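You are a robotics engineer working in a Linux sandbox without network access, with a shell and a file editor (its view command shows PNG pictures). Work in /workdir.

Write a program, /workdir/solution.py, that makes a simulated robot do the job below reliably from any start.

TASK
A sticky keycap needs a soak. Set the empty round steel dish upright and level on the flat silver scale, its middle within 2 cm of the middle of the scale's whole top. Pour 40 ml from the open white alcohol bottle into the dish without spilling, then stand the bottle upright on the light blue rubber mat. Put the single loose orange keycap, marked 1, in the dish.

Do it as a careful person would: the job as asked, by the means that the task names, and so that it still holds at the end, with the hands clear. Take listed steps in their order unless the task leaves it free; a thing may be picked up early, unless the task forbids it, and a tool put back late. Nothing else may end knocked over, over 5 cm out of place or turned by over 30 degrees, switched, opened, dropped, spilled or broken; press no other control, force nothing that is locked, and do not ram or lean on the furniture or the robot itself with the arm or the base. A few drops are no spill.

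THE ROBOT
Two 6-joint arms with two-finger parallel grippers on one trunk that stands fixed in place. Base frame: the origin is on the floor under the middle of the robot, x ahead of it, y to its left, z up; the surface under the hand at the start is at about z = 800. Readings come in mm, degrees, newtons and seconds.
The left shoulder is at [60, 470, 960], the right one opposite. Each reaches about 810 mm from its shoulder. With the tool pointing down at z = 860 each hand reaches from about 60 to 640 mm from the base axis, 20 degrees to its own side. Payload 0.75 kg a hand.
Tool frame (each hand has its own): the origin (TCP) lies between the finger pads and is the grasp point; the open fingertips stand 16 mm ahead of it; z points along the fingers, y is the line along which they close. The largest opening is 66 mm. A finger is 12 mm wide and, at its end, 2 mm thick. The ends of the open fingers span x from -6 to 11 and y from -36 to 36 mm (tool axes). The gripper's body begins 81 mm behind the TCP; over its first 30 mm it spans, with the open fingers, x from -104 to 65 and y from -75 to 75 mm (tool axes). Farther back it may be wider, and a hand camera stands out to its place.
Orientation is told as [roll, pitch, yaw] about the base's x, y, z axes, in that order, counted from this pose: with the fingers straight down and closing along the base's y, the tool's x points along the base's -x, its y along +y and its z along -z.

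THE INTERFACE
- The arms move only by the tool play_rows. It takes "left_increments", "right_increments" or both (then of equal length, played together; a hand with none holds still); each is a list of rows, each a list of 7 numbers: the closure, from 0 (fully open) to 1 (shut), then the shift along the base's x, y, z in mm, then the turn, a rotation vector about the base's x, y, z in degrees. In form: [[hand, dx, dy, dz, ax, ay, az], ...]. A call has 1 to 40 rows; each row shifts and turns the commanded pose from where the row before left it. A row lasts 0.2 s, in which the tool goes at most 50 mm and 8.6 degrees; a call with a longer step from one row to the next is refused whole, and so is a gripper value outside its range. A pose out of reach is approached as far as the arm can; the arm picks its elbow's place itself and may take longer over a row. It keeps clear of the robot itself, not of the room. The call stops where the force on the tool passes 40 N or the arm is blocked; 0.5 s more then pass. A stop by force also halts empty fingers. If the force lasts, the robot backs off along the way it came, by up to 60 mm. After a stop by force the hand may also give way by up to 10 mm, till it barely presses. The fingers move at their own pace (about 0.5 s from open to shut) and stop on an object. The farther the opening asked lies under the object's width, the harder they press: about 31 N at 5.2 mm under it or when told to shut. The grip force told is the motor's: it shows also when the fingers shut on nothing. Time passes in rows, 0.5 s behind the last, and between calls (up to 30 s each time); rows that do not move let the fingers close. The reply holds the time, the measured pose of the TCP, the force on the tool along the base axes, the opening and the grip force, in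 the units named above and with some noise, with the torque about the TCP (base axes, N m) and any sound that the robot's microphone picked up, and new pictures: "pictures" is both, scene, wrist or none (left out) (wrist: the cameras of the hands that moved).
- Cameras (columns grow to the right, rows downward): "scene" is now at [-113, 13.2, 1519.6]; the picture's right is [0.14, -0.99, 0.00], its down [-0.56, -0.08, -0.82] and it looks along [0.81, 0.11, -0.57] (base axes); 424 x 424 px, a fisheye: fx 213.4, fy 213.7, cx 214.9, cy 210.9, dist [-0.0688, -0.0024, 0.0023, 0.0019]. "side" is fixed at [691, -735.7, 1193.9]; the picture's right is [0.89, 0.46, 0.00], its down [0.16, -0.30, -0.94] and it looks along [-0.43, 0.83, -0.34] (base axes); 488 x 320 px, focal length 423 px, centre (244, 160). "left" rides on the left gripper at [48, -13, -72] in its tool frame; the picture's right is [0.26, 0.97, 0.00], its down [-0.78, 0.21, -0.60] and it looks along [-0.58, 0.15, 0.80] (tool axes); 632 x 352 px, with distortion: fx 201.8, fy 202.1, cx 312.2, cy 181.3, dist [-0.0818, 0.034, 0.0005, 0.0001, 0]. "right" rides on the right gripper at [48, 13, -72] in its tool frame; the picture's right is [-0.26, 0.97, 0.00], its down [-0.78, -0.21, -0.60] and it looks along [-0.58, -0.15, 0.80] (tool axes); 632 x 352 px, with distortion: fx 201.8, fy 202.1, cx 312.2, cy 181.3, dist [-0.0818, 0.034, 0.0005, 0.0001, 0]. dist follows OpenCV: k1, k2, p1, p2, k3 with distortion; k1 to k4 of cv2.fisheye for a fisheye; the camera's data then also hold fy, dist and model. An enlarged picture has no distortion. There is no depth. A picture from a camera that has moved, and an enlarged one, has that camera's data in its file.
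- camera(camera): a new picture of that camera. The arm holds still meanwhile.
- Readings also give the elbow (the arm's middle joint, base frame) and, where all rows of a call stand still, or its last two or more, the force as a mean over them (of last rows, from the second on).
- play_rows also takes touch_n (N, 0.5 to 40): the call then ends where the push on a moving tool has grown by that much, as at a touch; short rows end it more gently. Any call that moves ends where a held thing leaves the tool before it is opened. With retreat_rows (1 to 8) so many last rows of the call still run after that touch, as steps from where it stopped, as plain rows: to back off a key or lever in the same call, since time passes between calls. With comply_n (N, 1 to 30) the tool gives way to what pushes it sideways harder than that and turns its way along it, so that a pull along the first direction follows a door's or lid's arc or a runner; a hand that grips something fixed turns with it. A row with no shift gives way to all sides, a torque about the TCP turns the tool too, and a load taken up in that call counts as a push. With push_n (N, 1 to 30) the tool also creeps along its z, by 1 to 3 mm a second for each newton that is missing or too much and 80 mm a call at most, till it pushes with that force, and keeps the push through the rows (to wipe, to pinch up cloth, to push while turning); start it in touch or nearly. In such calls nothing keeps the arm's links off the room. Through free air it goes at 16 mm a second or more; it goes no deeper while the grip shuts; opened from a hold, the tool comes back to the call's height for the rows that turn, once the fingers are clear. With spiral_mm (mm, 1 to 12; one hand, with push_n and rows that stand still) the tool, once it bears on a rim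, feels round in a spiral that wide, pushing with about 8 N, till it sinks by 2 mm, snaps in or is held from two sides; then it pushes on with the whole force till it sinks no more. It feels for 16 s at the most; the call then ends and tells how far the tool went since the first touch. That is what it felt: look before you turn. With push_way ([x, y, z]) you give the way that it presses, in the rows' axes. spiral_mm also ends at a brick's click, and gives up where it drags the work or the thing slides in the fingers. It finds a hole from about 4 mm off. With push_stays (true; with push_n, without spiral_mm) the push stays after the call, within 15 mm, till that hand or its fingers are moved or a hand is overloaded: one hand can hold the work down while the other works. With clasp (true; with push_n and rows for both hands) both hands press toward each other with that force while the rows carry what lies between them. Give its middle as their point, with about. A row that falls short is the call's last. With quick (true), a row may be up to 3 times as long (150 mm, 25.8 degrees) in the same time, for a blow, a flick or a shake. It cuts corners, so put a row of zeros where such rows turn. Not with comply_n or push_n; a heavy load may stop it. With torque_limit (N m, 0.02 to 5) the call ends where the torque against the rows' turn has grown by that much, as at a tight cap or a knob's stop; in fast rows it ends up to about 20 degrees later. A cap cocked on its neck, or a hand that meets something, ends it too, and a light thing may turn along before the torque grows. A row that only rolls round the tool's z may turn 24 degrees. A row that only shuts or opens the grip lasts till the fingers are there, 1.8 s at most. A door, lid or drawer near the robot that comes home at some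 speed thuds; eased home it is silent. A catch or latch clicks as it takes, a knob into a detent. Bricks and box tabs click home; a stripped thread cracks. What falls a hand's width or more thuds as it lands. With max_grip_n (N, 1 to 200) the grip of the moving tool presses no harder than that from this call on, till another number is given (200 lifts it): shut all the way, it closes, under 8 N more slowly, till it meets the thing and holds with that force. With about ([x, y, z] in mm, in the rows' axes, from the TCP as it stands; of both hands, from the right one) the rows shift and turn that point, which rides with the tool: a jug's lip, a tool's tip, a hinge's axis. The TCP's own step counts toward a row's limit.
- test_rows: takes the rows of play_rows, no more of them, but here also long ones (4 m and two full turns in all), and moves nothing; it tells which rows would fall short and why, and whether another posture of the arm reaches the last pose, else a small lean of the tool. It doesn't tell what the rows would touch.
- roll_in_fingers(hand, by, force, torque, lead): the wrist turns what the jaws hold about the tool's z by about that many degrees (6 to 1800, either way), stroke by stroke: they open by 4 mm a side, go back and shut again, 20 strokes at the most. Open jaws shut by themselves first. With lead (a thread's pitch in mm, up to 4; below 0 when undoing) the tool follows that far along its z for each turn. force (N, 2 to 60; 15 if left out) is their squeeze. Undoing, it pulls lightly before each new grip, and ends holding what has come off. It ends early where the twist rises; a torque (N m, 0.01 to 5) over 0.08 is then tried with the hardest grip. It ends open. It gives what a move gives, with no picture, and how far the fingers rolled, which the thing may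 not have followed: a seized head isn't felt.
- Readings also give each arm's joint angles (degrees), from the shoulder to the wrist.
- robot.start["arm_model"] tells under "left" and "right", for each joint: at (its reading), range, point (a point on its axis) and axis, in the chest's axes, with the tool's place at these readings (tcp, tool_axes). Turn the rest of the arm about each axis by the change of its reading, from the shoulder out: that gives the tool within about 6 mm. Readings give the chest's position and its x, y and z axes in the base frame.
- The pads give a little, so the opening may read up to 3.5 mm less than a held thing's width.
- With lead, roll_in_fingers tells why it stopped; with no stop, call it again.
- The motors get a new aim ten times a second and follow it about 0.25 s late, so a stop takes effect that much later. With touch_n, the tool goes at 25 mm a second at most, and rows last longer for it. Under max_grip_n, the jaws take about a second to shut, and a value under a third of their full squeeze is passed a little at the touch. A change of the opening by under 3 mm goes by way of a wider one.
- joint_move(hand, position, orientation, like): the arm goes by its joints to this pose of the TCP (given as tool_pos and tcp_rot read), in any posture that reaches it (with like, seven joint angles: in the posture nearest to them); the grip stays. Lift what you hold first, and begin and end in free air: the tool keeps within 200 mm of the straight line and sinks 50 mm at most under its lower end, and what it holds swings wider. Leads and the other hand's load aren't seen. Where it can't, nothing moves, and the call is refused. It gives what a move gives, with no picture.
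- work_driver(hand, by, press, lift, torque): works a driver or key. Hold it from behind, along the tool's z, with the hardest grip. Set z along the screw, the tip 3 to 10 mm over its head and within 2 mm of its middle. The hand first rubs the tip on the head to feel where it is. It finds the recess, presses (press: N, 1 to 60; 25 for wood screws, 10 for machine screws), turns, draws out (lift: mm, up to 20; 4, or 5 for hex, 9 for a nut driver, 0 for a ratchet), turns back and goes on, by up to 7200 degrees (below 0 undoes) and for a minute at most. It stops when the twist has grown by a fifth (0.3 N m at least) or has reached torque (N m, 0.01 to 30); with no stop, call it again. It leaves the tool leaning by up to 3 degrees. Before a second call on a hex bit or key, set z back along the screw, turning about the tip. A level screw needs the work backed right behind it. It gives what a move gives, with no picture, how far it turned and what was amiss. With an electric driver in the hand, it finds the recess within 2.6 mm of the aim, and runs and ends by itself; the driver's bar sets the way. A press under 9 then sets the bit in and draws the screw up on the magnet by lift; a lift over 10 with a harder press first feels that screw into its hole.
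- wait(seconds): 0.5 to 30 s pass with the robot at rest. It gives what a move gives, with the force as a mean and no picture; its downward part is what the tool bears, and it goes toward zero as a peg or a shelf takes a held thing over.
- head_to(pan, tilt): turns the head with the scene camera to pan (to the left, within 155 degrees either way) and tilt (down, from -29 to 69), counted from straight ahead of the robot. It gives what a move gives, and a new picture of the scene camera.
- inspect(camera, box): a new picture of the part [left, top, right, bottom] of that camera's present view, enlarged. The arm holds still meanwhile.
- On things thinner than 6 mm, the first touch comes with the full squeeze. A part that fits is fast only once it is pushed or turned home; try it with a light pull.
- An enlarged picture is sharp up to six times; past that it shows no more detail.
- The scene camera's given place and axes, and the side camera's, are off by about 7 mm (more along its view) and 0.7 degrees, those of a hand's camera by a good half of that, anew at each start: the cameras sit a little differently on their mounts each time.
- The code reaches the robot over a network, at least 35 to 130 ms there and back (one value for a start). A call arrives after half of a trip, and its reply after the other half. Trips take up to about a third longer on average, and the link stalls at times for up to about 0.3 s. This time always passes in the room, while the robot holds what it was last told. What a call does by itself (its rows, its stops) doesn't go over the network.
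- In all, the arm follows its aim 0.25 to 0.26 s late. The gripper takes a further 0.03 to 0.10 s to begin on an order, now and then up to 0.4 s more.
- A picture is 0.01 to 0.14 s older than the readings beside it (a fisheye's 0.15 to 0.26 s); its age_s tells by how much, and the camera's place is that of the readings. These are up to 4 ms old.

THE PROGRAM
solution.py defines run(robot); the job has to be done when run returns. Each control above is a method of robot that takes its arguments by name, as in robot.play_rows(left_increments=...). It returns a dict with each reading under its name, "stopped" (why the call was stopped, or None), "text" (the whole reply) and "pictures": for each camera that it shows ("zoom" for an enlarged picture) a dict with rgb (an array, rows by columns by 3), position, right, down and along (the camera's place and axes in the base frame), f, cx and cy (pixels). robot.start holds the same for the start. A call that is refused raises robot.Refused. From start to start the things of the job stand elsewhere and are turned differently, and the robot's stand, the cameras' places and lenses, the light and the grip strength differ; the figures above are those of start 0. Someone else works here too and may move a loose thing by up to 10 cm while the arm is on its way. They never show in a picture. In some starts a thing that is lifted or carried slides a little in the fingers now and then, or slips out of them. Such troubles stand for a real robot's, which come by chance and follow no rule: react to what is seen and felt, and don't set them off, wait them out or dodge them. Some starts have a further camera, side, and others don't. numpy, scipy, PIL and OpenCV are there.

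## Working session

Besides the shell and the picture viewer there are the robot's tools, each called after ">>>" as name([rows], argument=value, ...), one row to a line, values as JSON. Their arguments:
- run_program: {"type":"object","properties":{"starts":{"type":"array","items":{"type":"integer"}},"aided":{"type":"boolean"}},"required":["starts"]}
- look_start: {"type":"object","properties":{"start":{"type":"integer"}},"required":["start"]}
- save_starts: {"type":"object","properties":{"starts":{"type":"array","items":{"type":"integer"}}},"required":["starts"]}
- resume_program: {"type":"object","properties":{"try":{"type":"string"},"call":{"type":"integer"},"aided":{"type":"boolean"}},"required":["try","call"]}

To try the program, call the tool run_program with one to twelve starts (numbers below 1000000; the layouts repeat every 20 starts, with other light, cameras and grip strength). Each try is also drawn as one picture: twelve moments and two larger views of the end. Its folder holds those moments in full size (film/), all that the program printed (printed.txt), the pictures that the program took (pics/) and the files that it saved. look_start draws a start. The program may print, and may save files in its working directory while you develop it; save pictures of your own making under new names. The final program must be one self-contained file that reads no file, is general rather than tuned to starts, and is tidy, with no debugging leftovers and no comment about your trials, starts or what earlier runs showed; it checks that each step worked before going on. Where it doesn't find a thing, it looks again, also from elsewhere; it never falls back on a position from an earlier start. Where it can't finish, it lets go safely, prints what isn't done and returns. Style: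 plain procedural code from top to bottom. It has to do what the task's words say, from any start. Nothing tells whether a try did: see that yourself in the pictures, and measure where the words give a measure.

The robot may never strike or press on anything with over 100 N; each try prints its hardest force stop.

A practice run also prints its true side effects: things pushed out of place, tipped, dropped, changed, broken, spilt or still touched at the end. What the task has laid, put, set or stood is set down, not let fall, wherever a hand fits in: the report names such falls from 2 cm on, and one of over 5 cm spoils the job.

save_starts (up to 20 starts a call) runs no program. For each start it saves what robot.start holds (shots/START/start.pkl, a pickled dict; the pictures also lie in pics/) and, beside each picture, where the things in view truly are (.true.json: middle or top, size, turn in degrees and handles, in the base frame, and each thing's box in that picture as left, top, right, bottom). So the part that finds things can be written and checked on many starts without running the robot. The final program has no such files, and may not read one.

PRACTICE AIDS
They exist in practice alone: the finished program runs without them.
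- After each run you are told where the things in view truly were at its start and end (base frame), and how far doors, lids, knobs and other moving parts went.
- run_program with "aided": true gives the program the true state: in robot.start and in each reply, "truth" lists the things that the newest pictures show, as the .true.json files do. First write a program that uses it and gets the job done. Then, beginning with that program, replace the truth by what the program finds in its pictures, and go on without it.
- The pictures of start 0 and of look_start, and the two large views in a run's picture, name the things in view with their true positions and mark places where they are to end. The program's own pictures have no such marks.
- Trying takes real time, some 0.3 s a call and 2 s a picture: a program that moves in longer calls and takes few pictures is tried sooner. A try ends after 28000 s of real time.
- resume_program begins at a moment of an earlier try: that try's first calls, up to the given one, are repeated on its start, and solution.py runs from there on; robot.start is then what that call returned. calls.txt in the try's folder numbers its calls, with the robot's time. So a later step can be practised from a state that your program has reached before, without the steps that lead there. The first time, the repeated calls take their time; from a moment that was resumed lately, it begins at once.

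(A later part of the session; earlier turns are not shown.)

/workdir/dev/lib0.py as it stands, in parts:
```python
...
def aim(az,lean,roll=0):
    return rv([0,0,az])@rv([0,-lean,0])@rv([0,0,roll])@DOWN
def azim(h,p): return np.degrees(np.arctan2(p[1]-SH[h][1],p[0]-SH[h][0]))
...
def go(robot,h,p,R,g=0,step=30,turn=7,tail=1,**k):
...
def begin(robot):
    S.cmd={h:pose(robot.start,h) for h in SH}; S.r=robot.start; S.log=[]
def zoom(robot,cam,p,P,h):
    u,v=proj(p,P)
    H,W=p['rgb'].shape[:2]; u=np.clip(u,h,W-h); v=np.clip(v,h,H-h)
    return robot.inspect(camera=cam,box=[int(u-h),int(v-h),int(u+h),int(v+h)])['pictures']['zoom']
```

View /workdir/dev/m2.png

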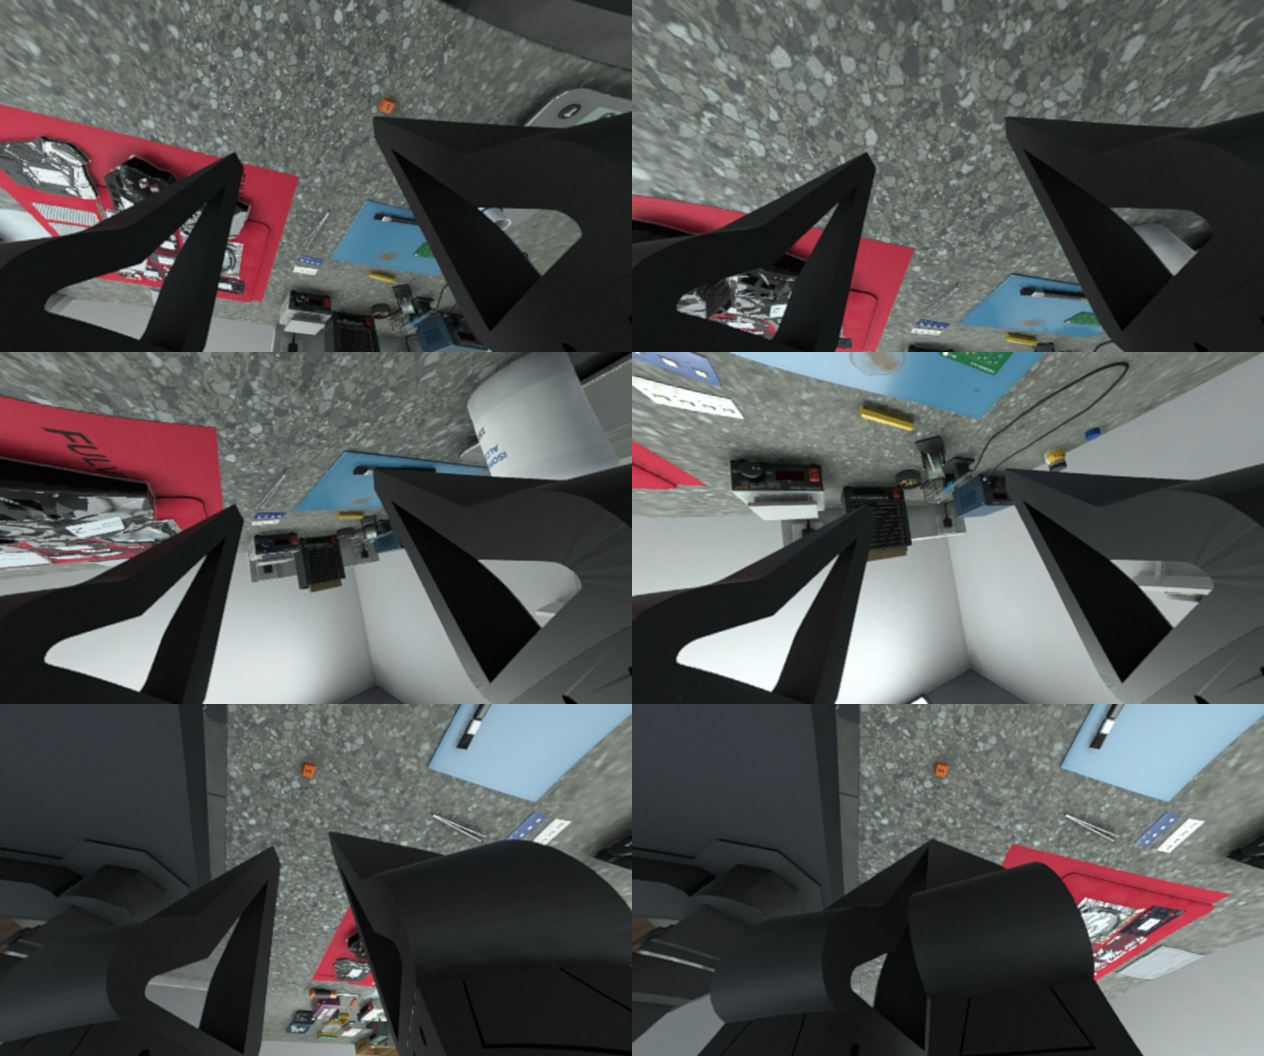

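```bash
cd /workdir; cat > dev/vis0.py <<'E'
import numpy as np, cv2, pickle, time
from scipy.spatial.transform import Rotation as Rot
from scipy.optimize import least_squares
np.set_printoptions(precision=1,suppress=True,linewidth=200)
DOWN=np.diag([-1.,1.,-1.])
def rv(v): return Rot.from_rotvec(np.array(v,float),degrees=True).as_matrix()
def vr(R): return Rot.from_matrix(R).as_rotvec(degrees=True)
def pose(r,h): return np.array(r[h+'_tool_pos'],float),Rot.from_euler('xyz',r[h+'_tcp_rot'],degrees=True).as_matrix()@DOWN
def view(p):
    R=Rot.from_matrix(np.array([p['right'],p['down'],p['along']]).T).as_matrix()
    return dict(rgb=p['rgb'],C=np.array(p['position'],float),R=R,f=np.array([p['f'],p.get('fy',p['f'])]),c=np.array([p['cx'],p['cy']]),dist=p.get('dist'),model=p.get('model'))
def project(v,P):
    d=(np.asarray(P,float)-v['C'])@v['R']
    xy=d[...,:2]/np.maximum(d[...,2:],1e-6)
    if v['model']=='fisheye':
        r=np.linalg.norm(xy,axis=-1,keepdims=True)+1e-9; t=np.arctan(r); k=v['dist']
        xy=xy*t*(1+k[0]*t**2+k[1]*t**4+k[2]*t**6+k[3]*t**8)/r
    elif v['model']=='radial':
        k=v['dist']; x,y=xy[...,0],xy[...,1]; r2=x*x+y*y; g=1+k[0]*r2+k[1]*r2**2+k[4]*r2**3
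        xy=np.stack([x*g+2*k[2]*x*y+k[3]*(r2+2*x*x),y*g+k[2]*(r2+2*y*y)+2*k[3]*x*y],-1)
    return xy*v['f']+v['c']-PC
PC=0.5
def rays(v,uv):
    uv=np.asarray(uv,float); xy=(uv+PC-v['c'])/v['f']
    if v['model']=='radial':
        xy=cv2.undistortPointsIter(xy.reshape(-1,1,2),np.eye(3),np.array(v['dist'],float),None,None,(3,30,1e-8)).reshape(uv.shape)
    return np.concatenate([xy,np.ones(xy.shape[:-1]+(1,))],-1)@v['R'].T
def on_plane(v,uv,z):
    d=rays(v,uv); return v['C']+d*((z-v['C'][2])/np.minimum(d[...,2:],-1e-6))
X0,Y0,RES=150.,-550.,0.8
def ortho(tiles,z=800.,x0=X0,y0=Y0,nx=800,ny=1400,res=RES):
    P=np.stack(list(np.meshgrid(x0+res*np.arange(nx),y0+res*np.arange(ny),indexing='ij'))+[np.full((nx,ny),z)],-1)
    acc=np.zeros((nx,ny,3),np.float32); ws=np.zeros((nx,ny),np.float32)
    for t in tiles:
        uv=project(t,P).astype(np.float32); H,W=t['rgb'].shape[:2]
        w=np.clip(np.minimum(np.minimum(uv[...,0],W-1-uv[...,0]),np.minimum(uv[...,1],H-1-uv[...,1])),0,30)
        acc+=cv2.remap(t['rgb'],uv[...,0],uv[...,1],cv2.INTER_LINEAR)*w[...,None]; ws+=w
    return acc/np.maximum(ws,1e-6)[...,None]
def band(g,s=4):
    g=np.log(g+8); return cv2.GaussianBlur(g,(0,0),0.7)-cv2.GaussianBlur(g,(0,0),s)
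def render(v,M):
    H,W=v['rgb'].shape[:2]
    u=np.stack(np.meshgrid(np.arange(0,W+8,8.),np.arange(0,H+8,8.)),-1)
    d=rays(v,u).astype(np.float32)
    gx,gy=np.meshgrid((np.arange(2*W,dtype=np.float32)/2-0.25)/8,(np.arange(2*H,dtype=np.float32)/2-0.25)/8)
    from scipy.ndimage import map_coordinates
    d=np.stack([map_coordinates(d[...,k],[gy,gx],order=1,mode='nearest') for k in range(3)],-1)
    P=v['C']+d*((800-v['C'][2])/np.minimum(d[...,2:],-1e-3))
    im=cv2.remap(M,((P[...,1]-Y0)/RES).astype(np.float32),((P[...,0]-X0)/RES).astype(np.float32),cv2.INTER_LINEAR)
    return cv2.resize(im,(W,H),interpolation=cv2.INTER_AREA)
def locate(v,M,verbose=False):
    v=dict(v); C0,R0=v['C'],v['R']
    g=v['rgb'].astype(np.float32).mean(2); b=band(g); H,W=g.shape
    for it,(S,h) in enumerate([(40,12),(6,10),(3,10)]):
        m=render(v,M); a=band(m); bp=cv2.copyMakeBorder(b,S,S,S,S,cv2.BORDER_CONSTANT)
        src,dst=[],[]
        for y in range(h+2,H-h-2,16):
            for x in range(h+2,W-h-2,16):
                if m[y-h:y+h+1,x-h:x+h+1].min()<5: continue
                t=a[y-h:y+h+1,x-h:x+h+1]
                if t.std()<0.015: continue
                c=cv2.matchTemplate(bp[y-h:y+h+1+2*S,x-h:x+h+1+2*S],t,cv2.TM_CCOEFF_NORMED)
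                _,best,_,(i,j)=cv2.minMaxLoc(c)
                if best<(0.45 if it==0 else 0.6) or not(0<i<2*S and 0<j<2*S): continue
                dx=(c[j,i-1]-c[j,i+1])/(2*(c[j,i-1]+c[j,i+1]-2*best)); dy=(c[j-1,i]-c[j+1,i])/(2*(c[j-1,i]+c[j+1,i]-2*best))
                src.append((x,y)); dst.append((x+i-S+dx,y+j-S+dy))
        if len(src)<8: return None
        P=on_plane(v,src,800.); dst=np.array(dst)
        if it==0:
            n=rays(dict(v,R=np.eye(3)),dst)[:,:2]
            Hm,inl=cv2.findHomography(P[:,:2],n,cv2.RANSAC,0.015)
            if Hm is None: return None
            P,dst=P[inl[:,0]>0],dst[inl[:,0]>0]
        def res(x):
            return np.concatenate([(project(dict(v,C=C0+x[:3],R=rv(x[3:])@R0),P)-dst).ravel(),x[:3]/60,x[3:]/15])
        x=least_squares(res,np.r_[v['C']-C0,vr(v['R']@R0.T)],loss='linear' if it==0 else 'cauchy',f_scale=0.5).x
        v['C'],v['R']=C0+x[:3],rv(x[3:])@R0
        e=np.linalg.norm(project(v,P)-dst,axis=1)
        if verbose: print('  ',it,len(src),len(P),(e<0.8).sum(),np.round(np.median(e),2),x)
    v['n']=(e<0.8).sum(); v['e']=np.median(e)
    return v
if __name__=='__main__':
  for run in ('004_start0','004_start1'):
    D=pickle.load(open(f'runs/{run}/data.pkl','rb'))
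    O=ortho([view(t) for t in D['tiles']]); cv2.imwrite('dev/o.png',O[::-1,::-1,::-1]); M=O.mean(2)
    for h,r,p in D['views']:
        t=time.time(); v=view(p); w=locate(v,M)
        q,Q=pose(r,h)
        if w is None: print(h,q,'fail'); continue
        dR=w['R']@v['R'].T; tq=w['C']+dR@(q-v['C'])
        print(h,q,'n',w['n'],'e %.2f'%w['e'],'dC',w['C']-v['C'],'dTCP',tq-q,'dR',vr(dR),'tool',Q.T@vr(dR),r[h+'_joint angles'],'%.1fs'%(time.time()-t))
E
python3 dev/vis0.py
```

```text
right [ 325.3 -302.6 1007.3] n 228 e 0.18 dC [-4.  -5.2 -3.9] dTCP [-2.5 -8.3 -3.5] dR [-2.  -1.1 -0.7] tool [2.3 0.1 0.7] [31.6, -7.4, 0.0, 108.6, 1.0, 79.0, -0.2] 0.5s
right [ 329.4 -299.8  911.6] n 372 e 0.19 dC [-5.2 -5.3 -3.7] dTCP [-4.  -7.6 -3.3] dR [-1.8 -1.   0. ] tool [ 2.1  0.1 -0.1] [31.7, -0.7, 0.0, 120.6, 1.0, 59.3, -0.8] 0.5s
right [ 330.  -300.3  860.7] n 420 e 0.20 dC [-5.6 -5.2 -3.6] dTCP [-4.5 -7.  -3.2] dR [-1.6 -0.9  0.4] tool [ 1.9  0.1 -0.4] [31.7, 5.2, 0.0, 124.8, 1.0, 49.3, -1.3] 0.5s
right [ 326.9 -301.8  863.2] n 363 e 0.17 dC [-6.3 -3.8 -1.1] dTCP [-6.  -4.  -0.9] dR [-1.1 -0.6  0.6] tool [ 0.9  0.1 -1.1] [31.3, -5.8, 0.0, 142.6, 4.4, 19.2, -5.0] 0.5s
right [ 409.  -255.4  903.8] n 159 e 0.13 dC [-7.1 -3.7 -0.2] dTCP [-7.4 -3.  -0.2] dR [-0.9 -0.4  0.7] tool [ 0.2  0.2 -1.2] [31.2, 0.0, 0.0, 134.8, 27.4, 2.0, -28.1] 0.4s
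right [ 412.7 -255.   991.4] n 77 e 0.33 dC [-5.4 -3.3  1.4] dTCP [-5.3 -3.8  1.2] dR [-1.4 -0.4  0.1] tool [ 1.   0.4 -1. ] [30.7, -10.0, 0.0, 125.1, 3.9, 22.6, -4.4] 0.3s
right [345.6  63.  998.7] n 98 e 0.44 dC [-5.1 -2.  -1.8] dTCP [-2.9 -3.4 -1.5] dR [-0.8 -1.4 -1.1] tool [1.9 0.  0.1] [61.6, 31.8, 0.0, 60.1, 0.9, 59.4, -0.5] 0.4s
right [550.1 -52.3 997.4] n 88 e 0.36 dC [-4.8 -4.3  1. ] dTCP [-4.5 -4.9  0.7] dR [-1.2 -0.5 -0.3] tool [ 1.   0.4 -0.8] [40.2, 29.9, 0.0, 71.6, 1.6, 30.4, -1.4] 0.3s
right [ 325.3 -299.8 1001. ] n 235 e 0.18 dC [-4.1 -4.8 -3.9] dTCP [-2.4 -7.9 -3.4] dR [-2.  -1.2 -0.6] tool [2.3 0.1 0.7] [32.1, -6.2, 0.0, 108.5, 1.0, 79.1, -0.4] 0.5s
right [ 324.3 -201.8 1052.2] n 158 e 0.17 dC [ -0.9 -11.3  -5.6] dTCP [ -0.  -14.   -3.6] dR [-1.9 -1.5 -1.1] tool [-0.3 -2.4  1.1] [45.4, 3.4, 0.0, 87.4, 0.0, 89.4, 105.4] 0.4s
right [ 324.4 -201.6 1051.9] n 145 e 0.18 dC [ -0.7 -11.4  -5.5] dTCP [  0.1 -14.1  -3.5] dR [-1.9 -1.4 -1.1] tool [-0.3 -2.4  1.1] [45.4, 3.3, 0.0, 87.5, 0.0, 89.2, 105.4] 0.4s
right [ 324.1 -201.8 1051.8] n 160 e 0.19 dC [ -0.6 -12.2  -5.3] dTCP [  0.2 -14.6  -3.4] dR [-1.8 -1.4 -1.1] tool [-0.3 -2.2  1.1] [45.4, 3.3, 0.0, 87.5, 0.0, 89.3, 105.4] 0.4s
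left [324.6 302.4 999.1] n 188 e 0.22 dC [  0.4 -10.6  -4. ] dTCP [ -0.3 -13.5  -3.8] dR [ 0.1 -0.2 -3.7] tool [-0.2 -0.1  3.7] [31.9, -7.1, 0.0, 109.9, 0.7, 77.7, -0.2] 0.5s
left [328.2 299.8 905.3] n 275 e 0.30 dC [ -0.  -11.2  -4.2] dTCP [ -0.7 -13.7  -4.1] dR [ 0.3 -0.3 -3.6] tool [-0.4 -0.   3.6] [32.0, -0.1, 0.0, 121.2, 0.7, 58.3, -0.5] 0.5s
left [392.5 301.5 860.5] n 364 e 0.28 dC [ -0.7 -11.8  -4.6] dTCP [ -1.  -14.5  -4.4] dR [ 0.2 -0.3 -3.5] tool [-0.4 -0.1  3.5] [26.5, 14.2, 0.0, 111.7, 0.7, 54.6, -0.7] 0.5s
left [392.6 302.7 888.3] n 324 e 0.25 dC [ -0.6 -11.9  -4.3] dTCP [ -1.  -14.5  -4.2] dR [ 0.2 -0.2 -3.6] tool [-0.4 -0.1  3.6] [26.4, 12.0, 0.0, 108.8, 0.7, 61.1, -0.7] 0.5s
left [347.6  73.6 898.9] n 138 e 0.23 dC [ -3.9 -11.6  -5.1] dTCP [ -5.5 -13.6  -5. ] dR [ 0.3 -0.3 -3.6] tool [-0.4  0.1  3.6] [53.7, 30.8, 0.0, 76.4, 0.8, 73.2, 0.0] 0.5s
left [348.5  71.5 978.9] n 168 e 0.28 dC [ -4.1 -11.6  -4.8] dTCP [ -5.7 -13.7  -4.7] dR [ 0.1 -0.2 -3.6] tool [-0.3  0.   3.6] [53.9, 29.6, 0.0, 62.8, 0.6, 89.9, 0.0] 0.5s
right [ 323.5 -300.4 1006.1] n 231 e 0.21 dC [13.5  8.4 -4.7] dTCP [14.7  6.  -4.4] dR [-0.5 -0.5 -2.2] tool [ 0.7 -0.2  2.2] [32.0, -7.4, 0.0, 108.8, 1.2, 78.9, 0.0] 0.4s
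right [ 330.6 -299.   909.2] n 375 e 0.21 dC [13.7  8.  -4.3] dTCP [14.7  6.  -4. ] dR [-0.3 -0.4 -1.9] tool [ 0.5 -0.2  1.9] [31.6, -0.2, 0.0, 120.4, 1.2, 59.1, -1.1] 0.5s
right [ 329.9 -299.6  860.9] n 389 e 0.27 dC [13.7  8.3 -3.8] dTCP [14.6  6.4 -3.6] dR [-0.3 -0.3 -1.8] tool [ 0.4 -0.1  1.8] [31.6, 5.3, 0.0, 124.6, 1.3, 49.5, -1.3] 0.5s
right [ 327.  -301.1  863.4] n 308 e 0.22 dC [14.   8.7 -3.1] dTCP [14.5  7.6 -3.1] dR [ 0.7  0.3 -1.4] tool [-0.1 -0.2  1.6] [31.2, -5.8, 0.0, 142.7, 5.7, 19.1, -6.3] 0.4s
right [ 406.5 -255.1  900.2] n 207 e 0.15 dC [14.6  9.1 -2.4] dTCP [14.9  8.2 -2.6] dR [ 1.2  0.6 -1. ] tool [-0.3 -0.1  1.6] [31.2, 0.2, 0.0, 135.1, 32.0, 2.1, -32.4] 0.4s
right [ 408.5 -254.6  990.9] n 97 e 0.33 dC [16.3  9.4 -1.5] dTCP [16.6  8.4 -2. ] dR [ 1.1  0.9 -1.1] tool [-0.3  0.1  1.8] [30.9, -10.5, 0.0, 125.4, 4.5, 23.1, -4.6] 0.3s
right [342.8  60.4 999.8] n 97 e 0.49 dC [14.   9.2 -3.1] dTCP [15.3  8.4 -2.9] dR [ 0.7  0.6 -1.6] tool [-0.  -0.3  1.9] [61.5, 31.3, 0.0, 60.5, 1.4, 60.1, -0.6] 0.3s
right [548.  -54.  995.3] n 70 e 0.30 dC [15.4 10.7 -2. ] dTCP [15.9  9.8 -2. ] dR [ 1.3  0.8 -0.9] tool [-0.3 -0.3  1.7] [40.1, 29.6, 0.0, 72.3, 2.1, 30.5, -1.9] 0.3s
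right [ 325.1 -301.9 1002. ] n 237 e 0.21 dC [13.4  8.5 -4.6] dTCP [14.6  6.1 -4.3] dR [-0.6 -0.5 -2.1] tool [ 0.7 -0.2  2.2] [31.6, -6.3, 0.0, 108.5, 1.3, 79.4, -0.8] 0.4s
right [ 323.8 -203.4 1050.7] n 165 e 0.20 dC [12.2  5.9 -4.3] dTCP [11.3  5.1 -3.9] dR [-0.3 -0.9 -2.4] tool [-0.7 -0.7  2.4] [45.2, 3.0, 0.0, 88.2, 0.3, 88.8, 105.3] 0.3s
right [ 323.7 -203.4 1050.5] n 157 e 0.18 dC [12.1  5.9 -4.3] dTCP [11.2  5.  -3.9] dR [-0.3 -0.9 -2.3] tool [-0.7 -0.7  2.3] [45.2, 3.0, 0.0, 88.2, 0.3, 88.8, 105.3] 0.4s
right [ 323.5 -203.4 1050.4] n 151 e 0.21 dC [12.1  6.5 -4.3] dTCP [11.3  5.5 -3.8] dR [-0.4 -0.9 -2.3] tool [-0.6 -0.8  2.3] [45.2, 3.0, 0.0, 88.3, 0.3, 88.8, 105.3] 0.3s
left [ 324.7  303.5 1002.1] n 172 e 0.18 dC [ 9.5 10.9 -0.5] dTCP [10.3  9.6  0.3] dR [-0.9 -0.7 -0.2] tool [ 0.4 -1.1  0.2] [31.9, -7.3, 0.0, 109.4, 0.4, 78.3, -0.1] 0.4s
left [327.8 302.1 906.6] n 280 e 0.16 dC [ 9.3 10.6 -0.7] dTCP [10.3  9.4  0.2] dR [-0.9 -0.8 -0.1] tool [ 0.3 -1.1  0.1] [31.9, -0.5, 0.0, 121.3, 0.4, 58.7, -0.5] 0.5s
left [392.4 302.5 861.8] n 341 e 0.20 dC [ 9.4 11.8 -1.3] dTCP [10.6 10.8 -0.4] dR [-0.7 -0.9 -0.1] tool [ 0.2 -1.2  0.1] [26.4, 13.9, 0.0, 111.8, 0.9, 54.6, -1.0] 0.5s
left [391.7 302.9 888.3] n 319 e 0.18 dC [ 9.3 11.7 -1.2] dTCP [10.6 10.6 -0.3] dR [-0.7 -0.9 -0.1] tool [ 0.2 -1.2  0.2] [26.3, 11.9, 0.0, 108.8, 0.9, 61.2, -0.9] 0.5s
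left [347.7  75.7 900.1] n 172 e 0.20 dC [10.1  8.3 -0. ] dTCP [10.5  6.6  0.9] dR [-1.3 -0.3 -0.2] tool [ 0.5 -1.2  0.2] [53.6, 30.2, 0.0, 77.1, 0.7, 72.9, -0.4] 0.4s
left [348.   70.9 978.2] n 182 e 0.22 dC [10.4  8.9 -0.1] dTCP [10.7  7.   0.7] dR [-1.3 -0.3 -0.2] tool [ 0.5 -1.3  0.2] [53.9, 30.0, 0.0, 62.3, 0.7, 90.3, -0.3] 0.4s[ WARN:0@0.840] global loadsave.cpp:1063 imwrite_ Unsupported depth image for selected encoder is fallbacked to CV_8U.
```

View /workdir/dev/o.png

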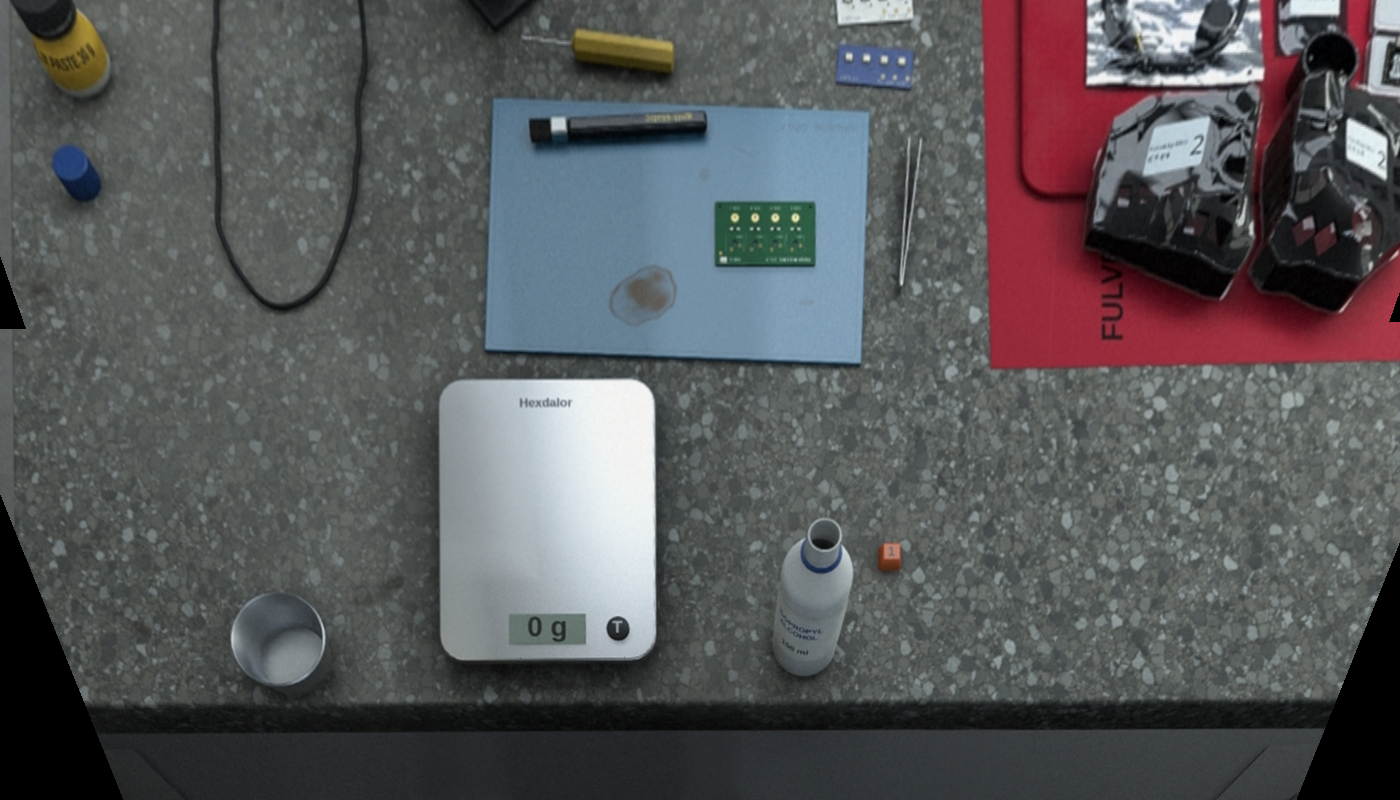

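```bash
cd /workdir; cat >> dev/lib0.py <<'E'
J6=[0,1,3,4,5,6]
def fk(m,q):
    R=np.eye(3); t=np.zeros(3); ax=[]; pt=[]
    for i,j in enumerate(J6):
        a=np.array(m['axis'][j]); a=a/np.linalg.norm(a); p=np.array(m['point'][j])+[0,0,960]
        ax.append(R@a); pt.append(R@p+t)
        G=cv2.Rodrigues(a*np.radians(q[i]-m['at'][j]))[0]
        t=t+R@(p-G@p); R=R@G
    P=R@(np.array(m['tcp'])+[0,0,960])+t
    Q=R@Rot.from_matrix(np.array(m['tool_axes']).T).as_matrix()
    J=np.array([np.r_[np.cross(a,P-p)*np.pi/180,a] for a,p in zip(ax,pt)]).T
    return P,Q,J
def joints(r,h): return np.array(r[h+'_joint angles'])[J6]
def ik(m,p,R,q):
    q=np.array(q,float)
    for _ in range(30):
        P,Q,J=fk(m,q); e=np.r_[p-P,vr(R@Q.T)]
        if np.abs(e).max()<1e-3: break
        d=np.linalg.solve(J.T@J+1e-4*np.eye(6),J.T@e); q+=d/max(1,np.abs(d).max()/15)
    return q
E
cat > dev/exp2.py <<'E'
def run(robot):
    begin(robot)
    m=robot.start['arm_model']['right']; out=[]
    for P,lean in [([330,-300,1050],0),([400,-50,1050],50)]:
        go(robot,'right',P,aim(azim('right',P),lean))
        q0=ik(m,*S.cmd['right'],joints(S.r,'right'))
        seq=list(np.arange(0,3,0.25))+list(np.arange(3,-3,-0.25))+list(np.arange(-3,0.01,0.25))+[0,0,0,3,3,0,-3,-3,0,0]
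        for s in seq:
            p,R,_=fk(m,q0+s); r=go(robot,'right',p,R,tail=0)
            out.append((q0+s,r))
    pickle.dump((m,out),open('data.pkl','wb'))
    print(' '*2500)
E
cat dev/lib0.py dev/exp2.py > solution.py
```

```text
(no output)
```

>>> run_program(starts=[3], aided=true)

```text
start 3: the program ran to its end; ended at 97 s after 120 calls; force stops 0; side effects: none; picture: runs/005_start3/film.png
truly, at the start (base frame, mm): rinsing dish middle [324.0, 324.0, 815.0], turned 40.0 degrees; parts scale pan top [368.0, 120.0, 818.0], turned -90.0 degrees; alcohol bottle middle [401.0, -97.0, 864.0], turned 175.0 degrees; silicone mat middle [590.0, 50.0, 801.0], turned -89.0 degrees; number keycap middle [330.0, -150.0, 804.0], turned -90.0 degrees; dish top [324.0, 324.0, 804.0], turned 40.0 degrees; parts scale middle [350.0, 120.0, 809.0], turned -90.0 degrees; parts scale tare button middle [264.0, 65.0, 819.0], slid to -0.0 (shut 0.0, open 2.0); board brush middle [515.0, 0.0, 807.0], turned -84.0 degrees; pair of tweezers middle [600.0, -162.0, 804.0], turned -6.0 degrees; leg middle [592.0, -167.0, 804.0], turned to -0.0 degrees (shut 0.0, open 4.0); green row board middle [590.0, 120.0, 805.0], turned -87.0 degrees; iron lead middle [677.0, 332.0, 807.0]; lid middle [630.0, 490.0, 808.0], turned -90.0 degrees; led board middle [720.0, -140.0, 802.0], turned -95.0 degrees; wrapped left keyboard case middle [594.0, -364.0, 827.0], turned -90.0 degrees
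truly, at the end (base frame, mm): rinsing dish middle [324.0, 324.0, 815.0], turned 40.0 degrees; parts scale pan top [368.0, 120.0, 818.0], turned -90.0 degrees; alcohol bottle middle [401.0, -97.0, 864.0], turned 175.0 degrees; silicone mat middle [590.0, 50.0, 801.0], turned -89.0 degrees; number keycap middle [330.0, -150.0, 804.0], turned -90.0 degrees; dish top [324.0, 324.0, 804.0], turned 40.0 degrees; parts scale middle [350.0, 120.0, 809.0], turned -90.0 degrees; board brush middle [515.0, 0.0, 807.0], turned -84.0 degrees; parts scale tare button middle [264.0, 65.0, 819.0], slid to -0.0 (shut 0.0, open 2.0); pair of tweezers middle [600.0, -162.0, 804.0], turned -6.0 degrees; leg middle [592.0, -167.0, 804.0], turned to -0.0 degrees (shut 0.0, open 4.0); green row board middle [590.0, 120.0, 805.0], turned -87.0 degrees; iron lead middle [677.0, 332.0, 807.0]; led board middle [720.0, -140.0, 802.0], turned -95.0 degrees; solder wire dispenser middle [728.0, 80.0, 807.0], turned 82.0 degrees; lid middle [630.0, 490.0, 808.0], turned -90.0 degrees
truly, parts that move: parts scale tare button slides from 0 (shut) to 2 (open) mm: -0 at the start, -0 to -0 on the way, -0 at the end; leg turns from 0 (shut) to 4 (open) degrees: -0 at the start, -0 to -0 on the way, -0 at the end
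```

```bash
cd /workdir; python3 - <<'E'
import sys; sys.path.insert(0,'dev')
from lib0 import *
m,out=pickle.load(open('runs/005_start3/data.pkl','rb'))
np.set_printoptions(precision=2,suppress=True,linewidth=200)
im=np.full((900,1500,3),255,np.uint8)
for k in range(2):
    o=out[k*59:(k+1)*59]; q0=o[0][0]
    print('q0',q0)
    c=np.array([a-q0 for a,r in o]); d=np.array([joints(r,'right')-q0 for a,r in o])
    for j in range(6):
        ox,oy=125+250*j,220+450*k
        cv2.line(im,(ox-120,oy+120),(ox+120,oy-120),(200,200,200))
        for i in range(58): cv2.line(im,(int(ox+38*c[i,j]),int(oy-38*d[i,j])),(int(ox+38*c[i+1,j]),int(oy-38*d[i+1,j])),(255,0,0) if i<48 else (0,160,255))
    print(np.c_[c[48:,0],d[48:]])
    r=o[10][1]; P,Q,_=fk(m,joints(r,'right')); p,R=pose(r,'right'); print('fk err',P-p,vr(Q@R.T))
cv2.imwrite('dev/m.png',im)
D=pickle.load(open('runs/004_start0/data.pkl','rb'))
for h,r,_ in D['views'][::2]:
    P,Q,_=fk(D['start']['arm_model'][h],joints(r,h)); p,R=pose(r,h); print('fk err',P-p,vr(Q@R.T))
E
```

```text
q0 [ 32.18  -7.56 100.52  -0.    87.09  -0.05]
[[ 0.   -0.88 -0.74 -1.52  1.    1.11 -0.85]
 [ 0.   -0.88 -0.74 -1.42  1.    1.21 -0.85]
 [ 0.   -0.88 -0.74 -1.42  1.    1.21 -0.85]
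 [ 0.   -0.78 -0.74 -1.42  1.    1.21 -0.85]
 [ 3.    1.72  2.06  1.78  3.7   3.81  1.75]
 [ 3.    1.82  2.16  1.88  3.8   4.01  1.85]
 [ 0.   -0.68  0.96 -0.62  1.3   1.71 -0.75]
 [-3.   -3.58 -1.54 -4.02 -1.5  -1.09 -3.75]
 [-3.   -3.68 -1.54 -4.12 -1.6  -1.19 -3.95]
 [ 0.   -0.98 -0.54 -1.72  1.    1.11 -1.05]
 [ 0.   -0.88 -0.44 -1.62  1.    1.11 -0.95]]
fk err [ 0.04  0.04 -0.03] [0.   0.05 0.07]
q0 [51.    7.08 96.78  0.01 26.18 -0.06]
[[ 0.   -0.8  -0.68 -0.78  3.19  0.82 -3.54]
 [ 0.   -0.8  -0.58 -0.78  3.19  0.92 -3.44]
 [ 0.   -0.8  -0.58 -0.68  3.19  0.92 -3.44]
 [ 0.   -0.8  -0.58 -0.68  3.19  0.92 -3.44]
 [ 3.    2.3   2.32  2.52  5.69  3.32 -0.04]
 [ 3.    2.3   2.32  2.62  5.69  3.32  0.16]
 [ 0.   -0.3   1.52  0.52  3.59  0.72 -3.34]
 [-3.   -3.6  -1.28 -3.08  2.29 -1.78 -8.14]
 [-3.   -3.7  -1.38 -3.18  2.29 -1.78 -8.24]
 [ 0.   -0.8  -0.78 -0.38  3.39  0.22 -3.74]
 [ 0.   -0.8  -0.58 -0.38  3.39  0.52 -3.64]]
fk err [-0.17  0.55  0.21] [ 0.11 -0.06  0.03]
fk err [ 0.41  0.04 -0.04] [ 0.01 -0.04 -0.04]
fk err [-0.11  0.05  0.18] [-0.06  0.02  0.1 ]
fk err [-0.16  0.37 -0.19] [-0.02  0.02  0.12]
fk err [-0.46 -0.02 -0.2 ] [-0.06  0.01  0.09]
fk err [-0.19  0.1   0.18] [ 0.01 -0.04 -0.03]
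fk err [ 0.11 -0.23  0.3 ] [-0.04 -0.02  0.06]
fk err [-0.19  0.21 -0.22] [ 0.04  0.03 -0.01]
fk err [0.19 0.39 0.09] [-0.   -0.06  0.04]
fk err [ 0.36 -0.14 -0.15] [-0.02 -0.06  0.07]
```

View /workdir/dev/m.png

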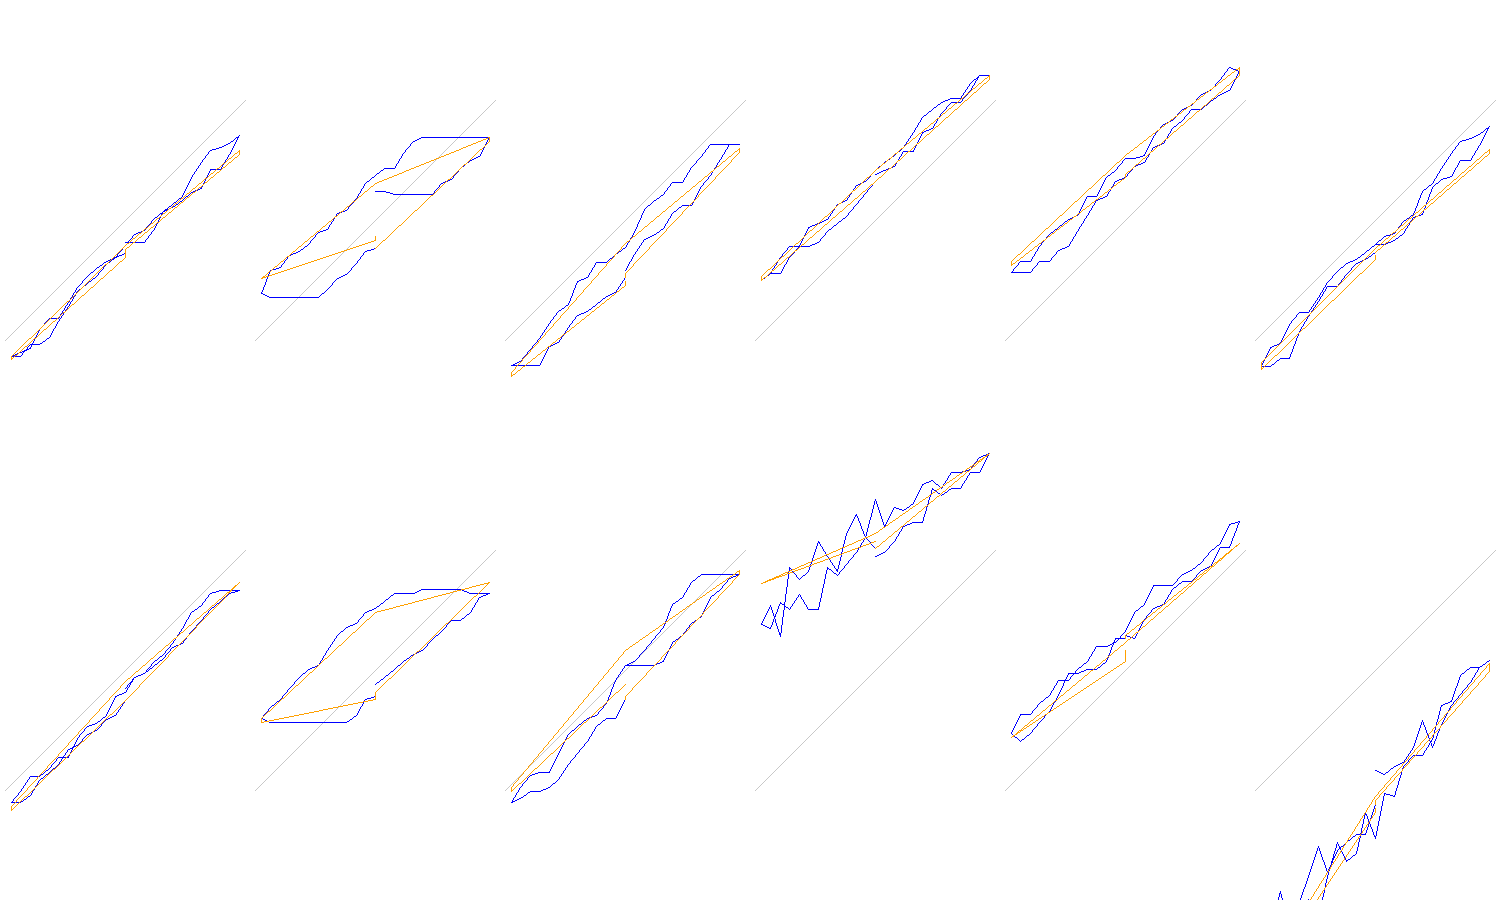

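```bash
cd /workdir; cat > dev/exp3.py <<'E'
def run(robot):
    import builtins
    pr=builtins.print; builtins.print=lambda *a,**k:None
    begin(robot)
    go(robot,'left',[250,480,1120],aim(0,0))
    go(robot,'right',[250,-480,1120],aim(0,0))
    r=robot.head_to(pan=0,tilt=52); p=r['pictures']['scene']
    out={'tiles':[],'views':[],'scene':p,'start':robot.start,'truth':r['truth'],'tips':[]}
    for x in (300,560):
        for y in (-440,-220,0,220,440):
            out['tiles'].append(zoom(robot,'scene',p,[x,y,800],36))
    def shot(h):
        r=robot.camera(camera=h)
        out['views'].append((h,S.r,r['pictures'][h]))
    T={t['name']:t for t in r['truth']}
    shot('left'); shot('right')
    d=np.array(T['rinsing dish']['centre'])
    go(robot,'left',[d[0],d[1],960],aim(azim('left',d),0)); shot('left')
    go(robot,'left',[d[0],d[1],890],aim(azim('left',d),0)); shot('left')
    for b in ([216,90,316,190],[326,70,426,170]):
        pass
    out['tips'].append(('left',S.r,robot.inspect(camera='left',box=[215,85,425,205])['pictures']['zoom']))
    go(robot,'right',[330,-330,1040],aim(0,0)); shot('right')
    out['tips'].append(('right',S.r,robot.inspect(camera='right',box=[200,85,410,205])['pictures']['zoom']))
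    pickle.dump(out,open('data.pkl','wb'))
E
cat dev/lib0.py dev/exp3.py > solution.py
```

```text
(no output)
```

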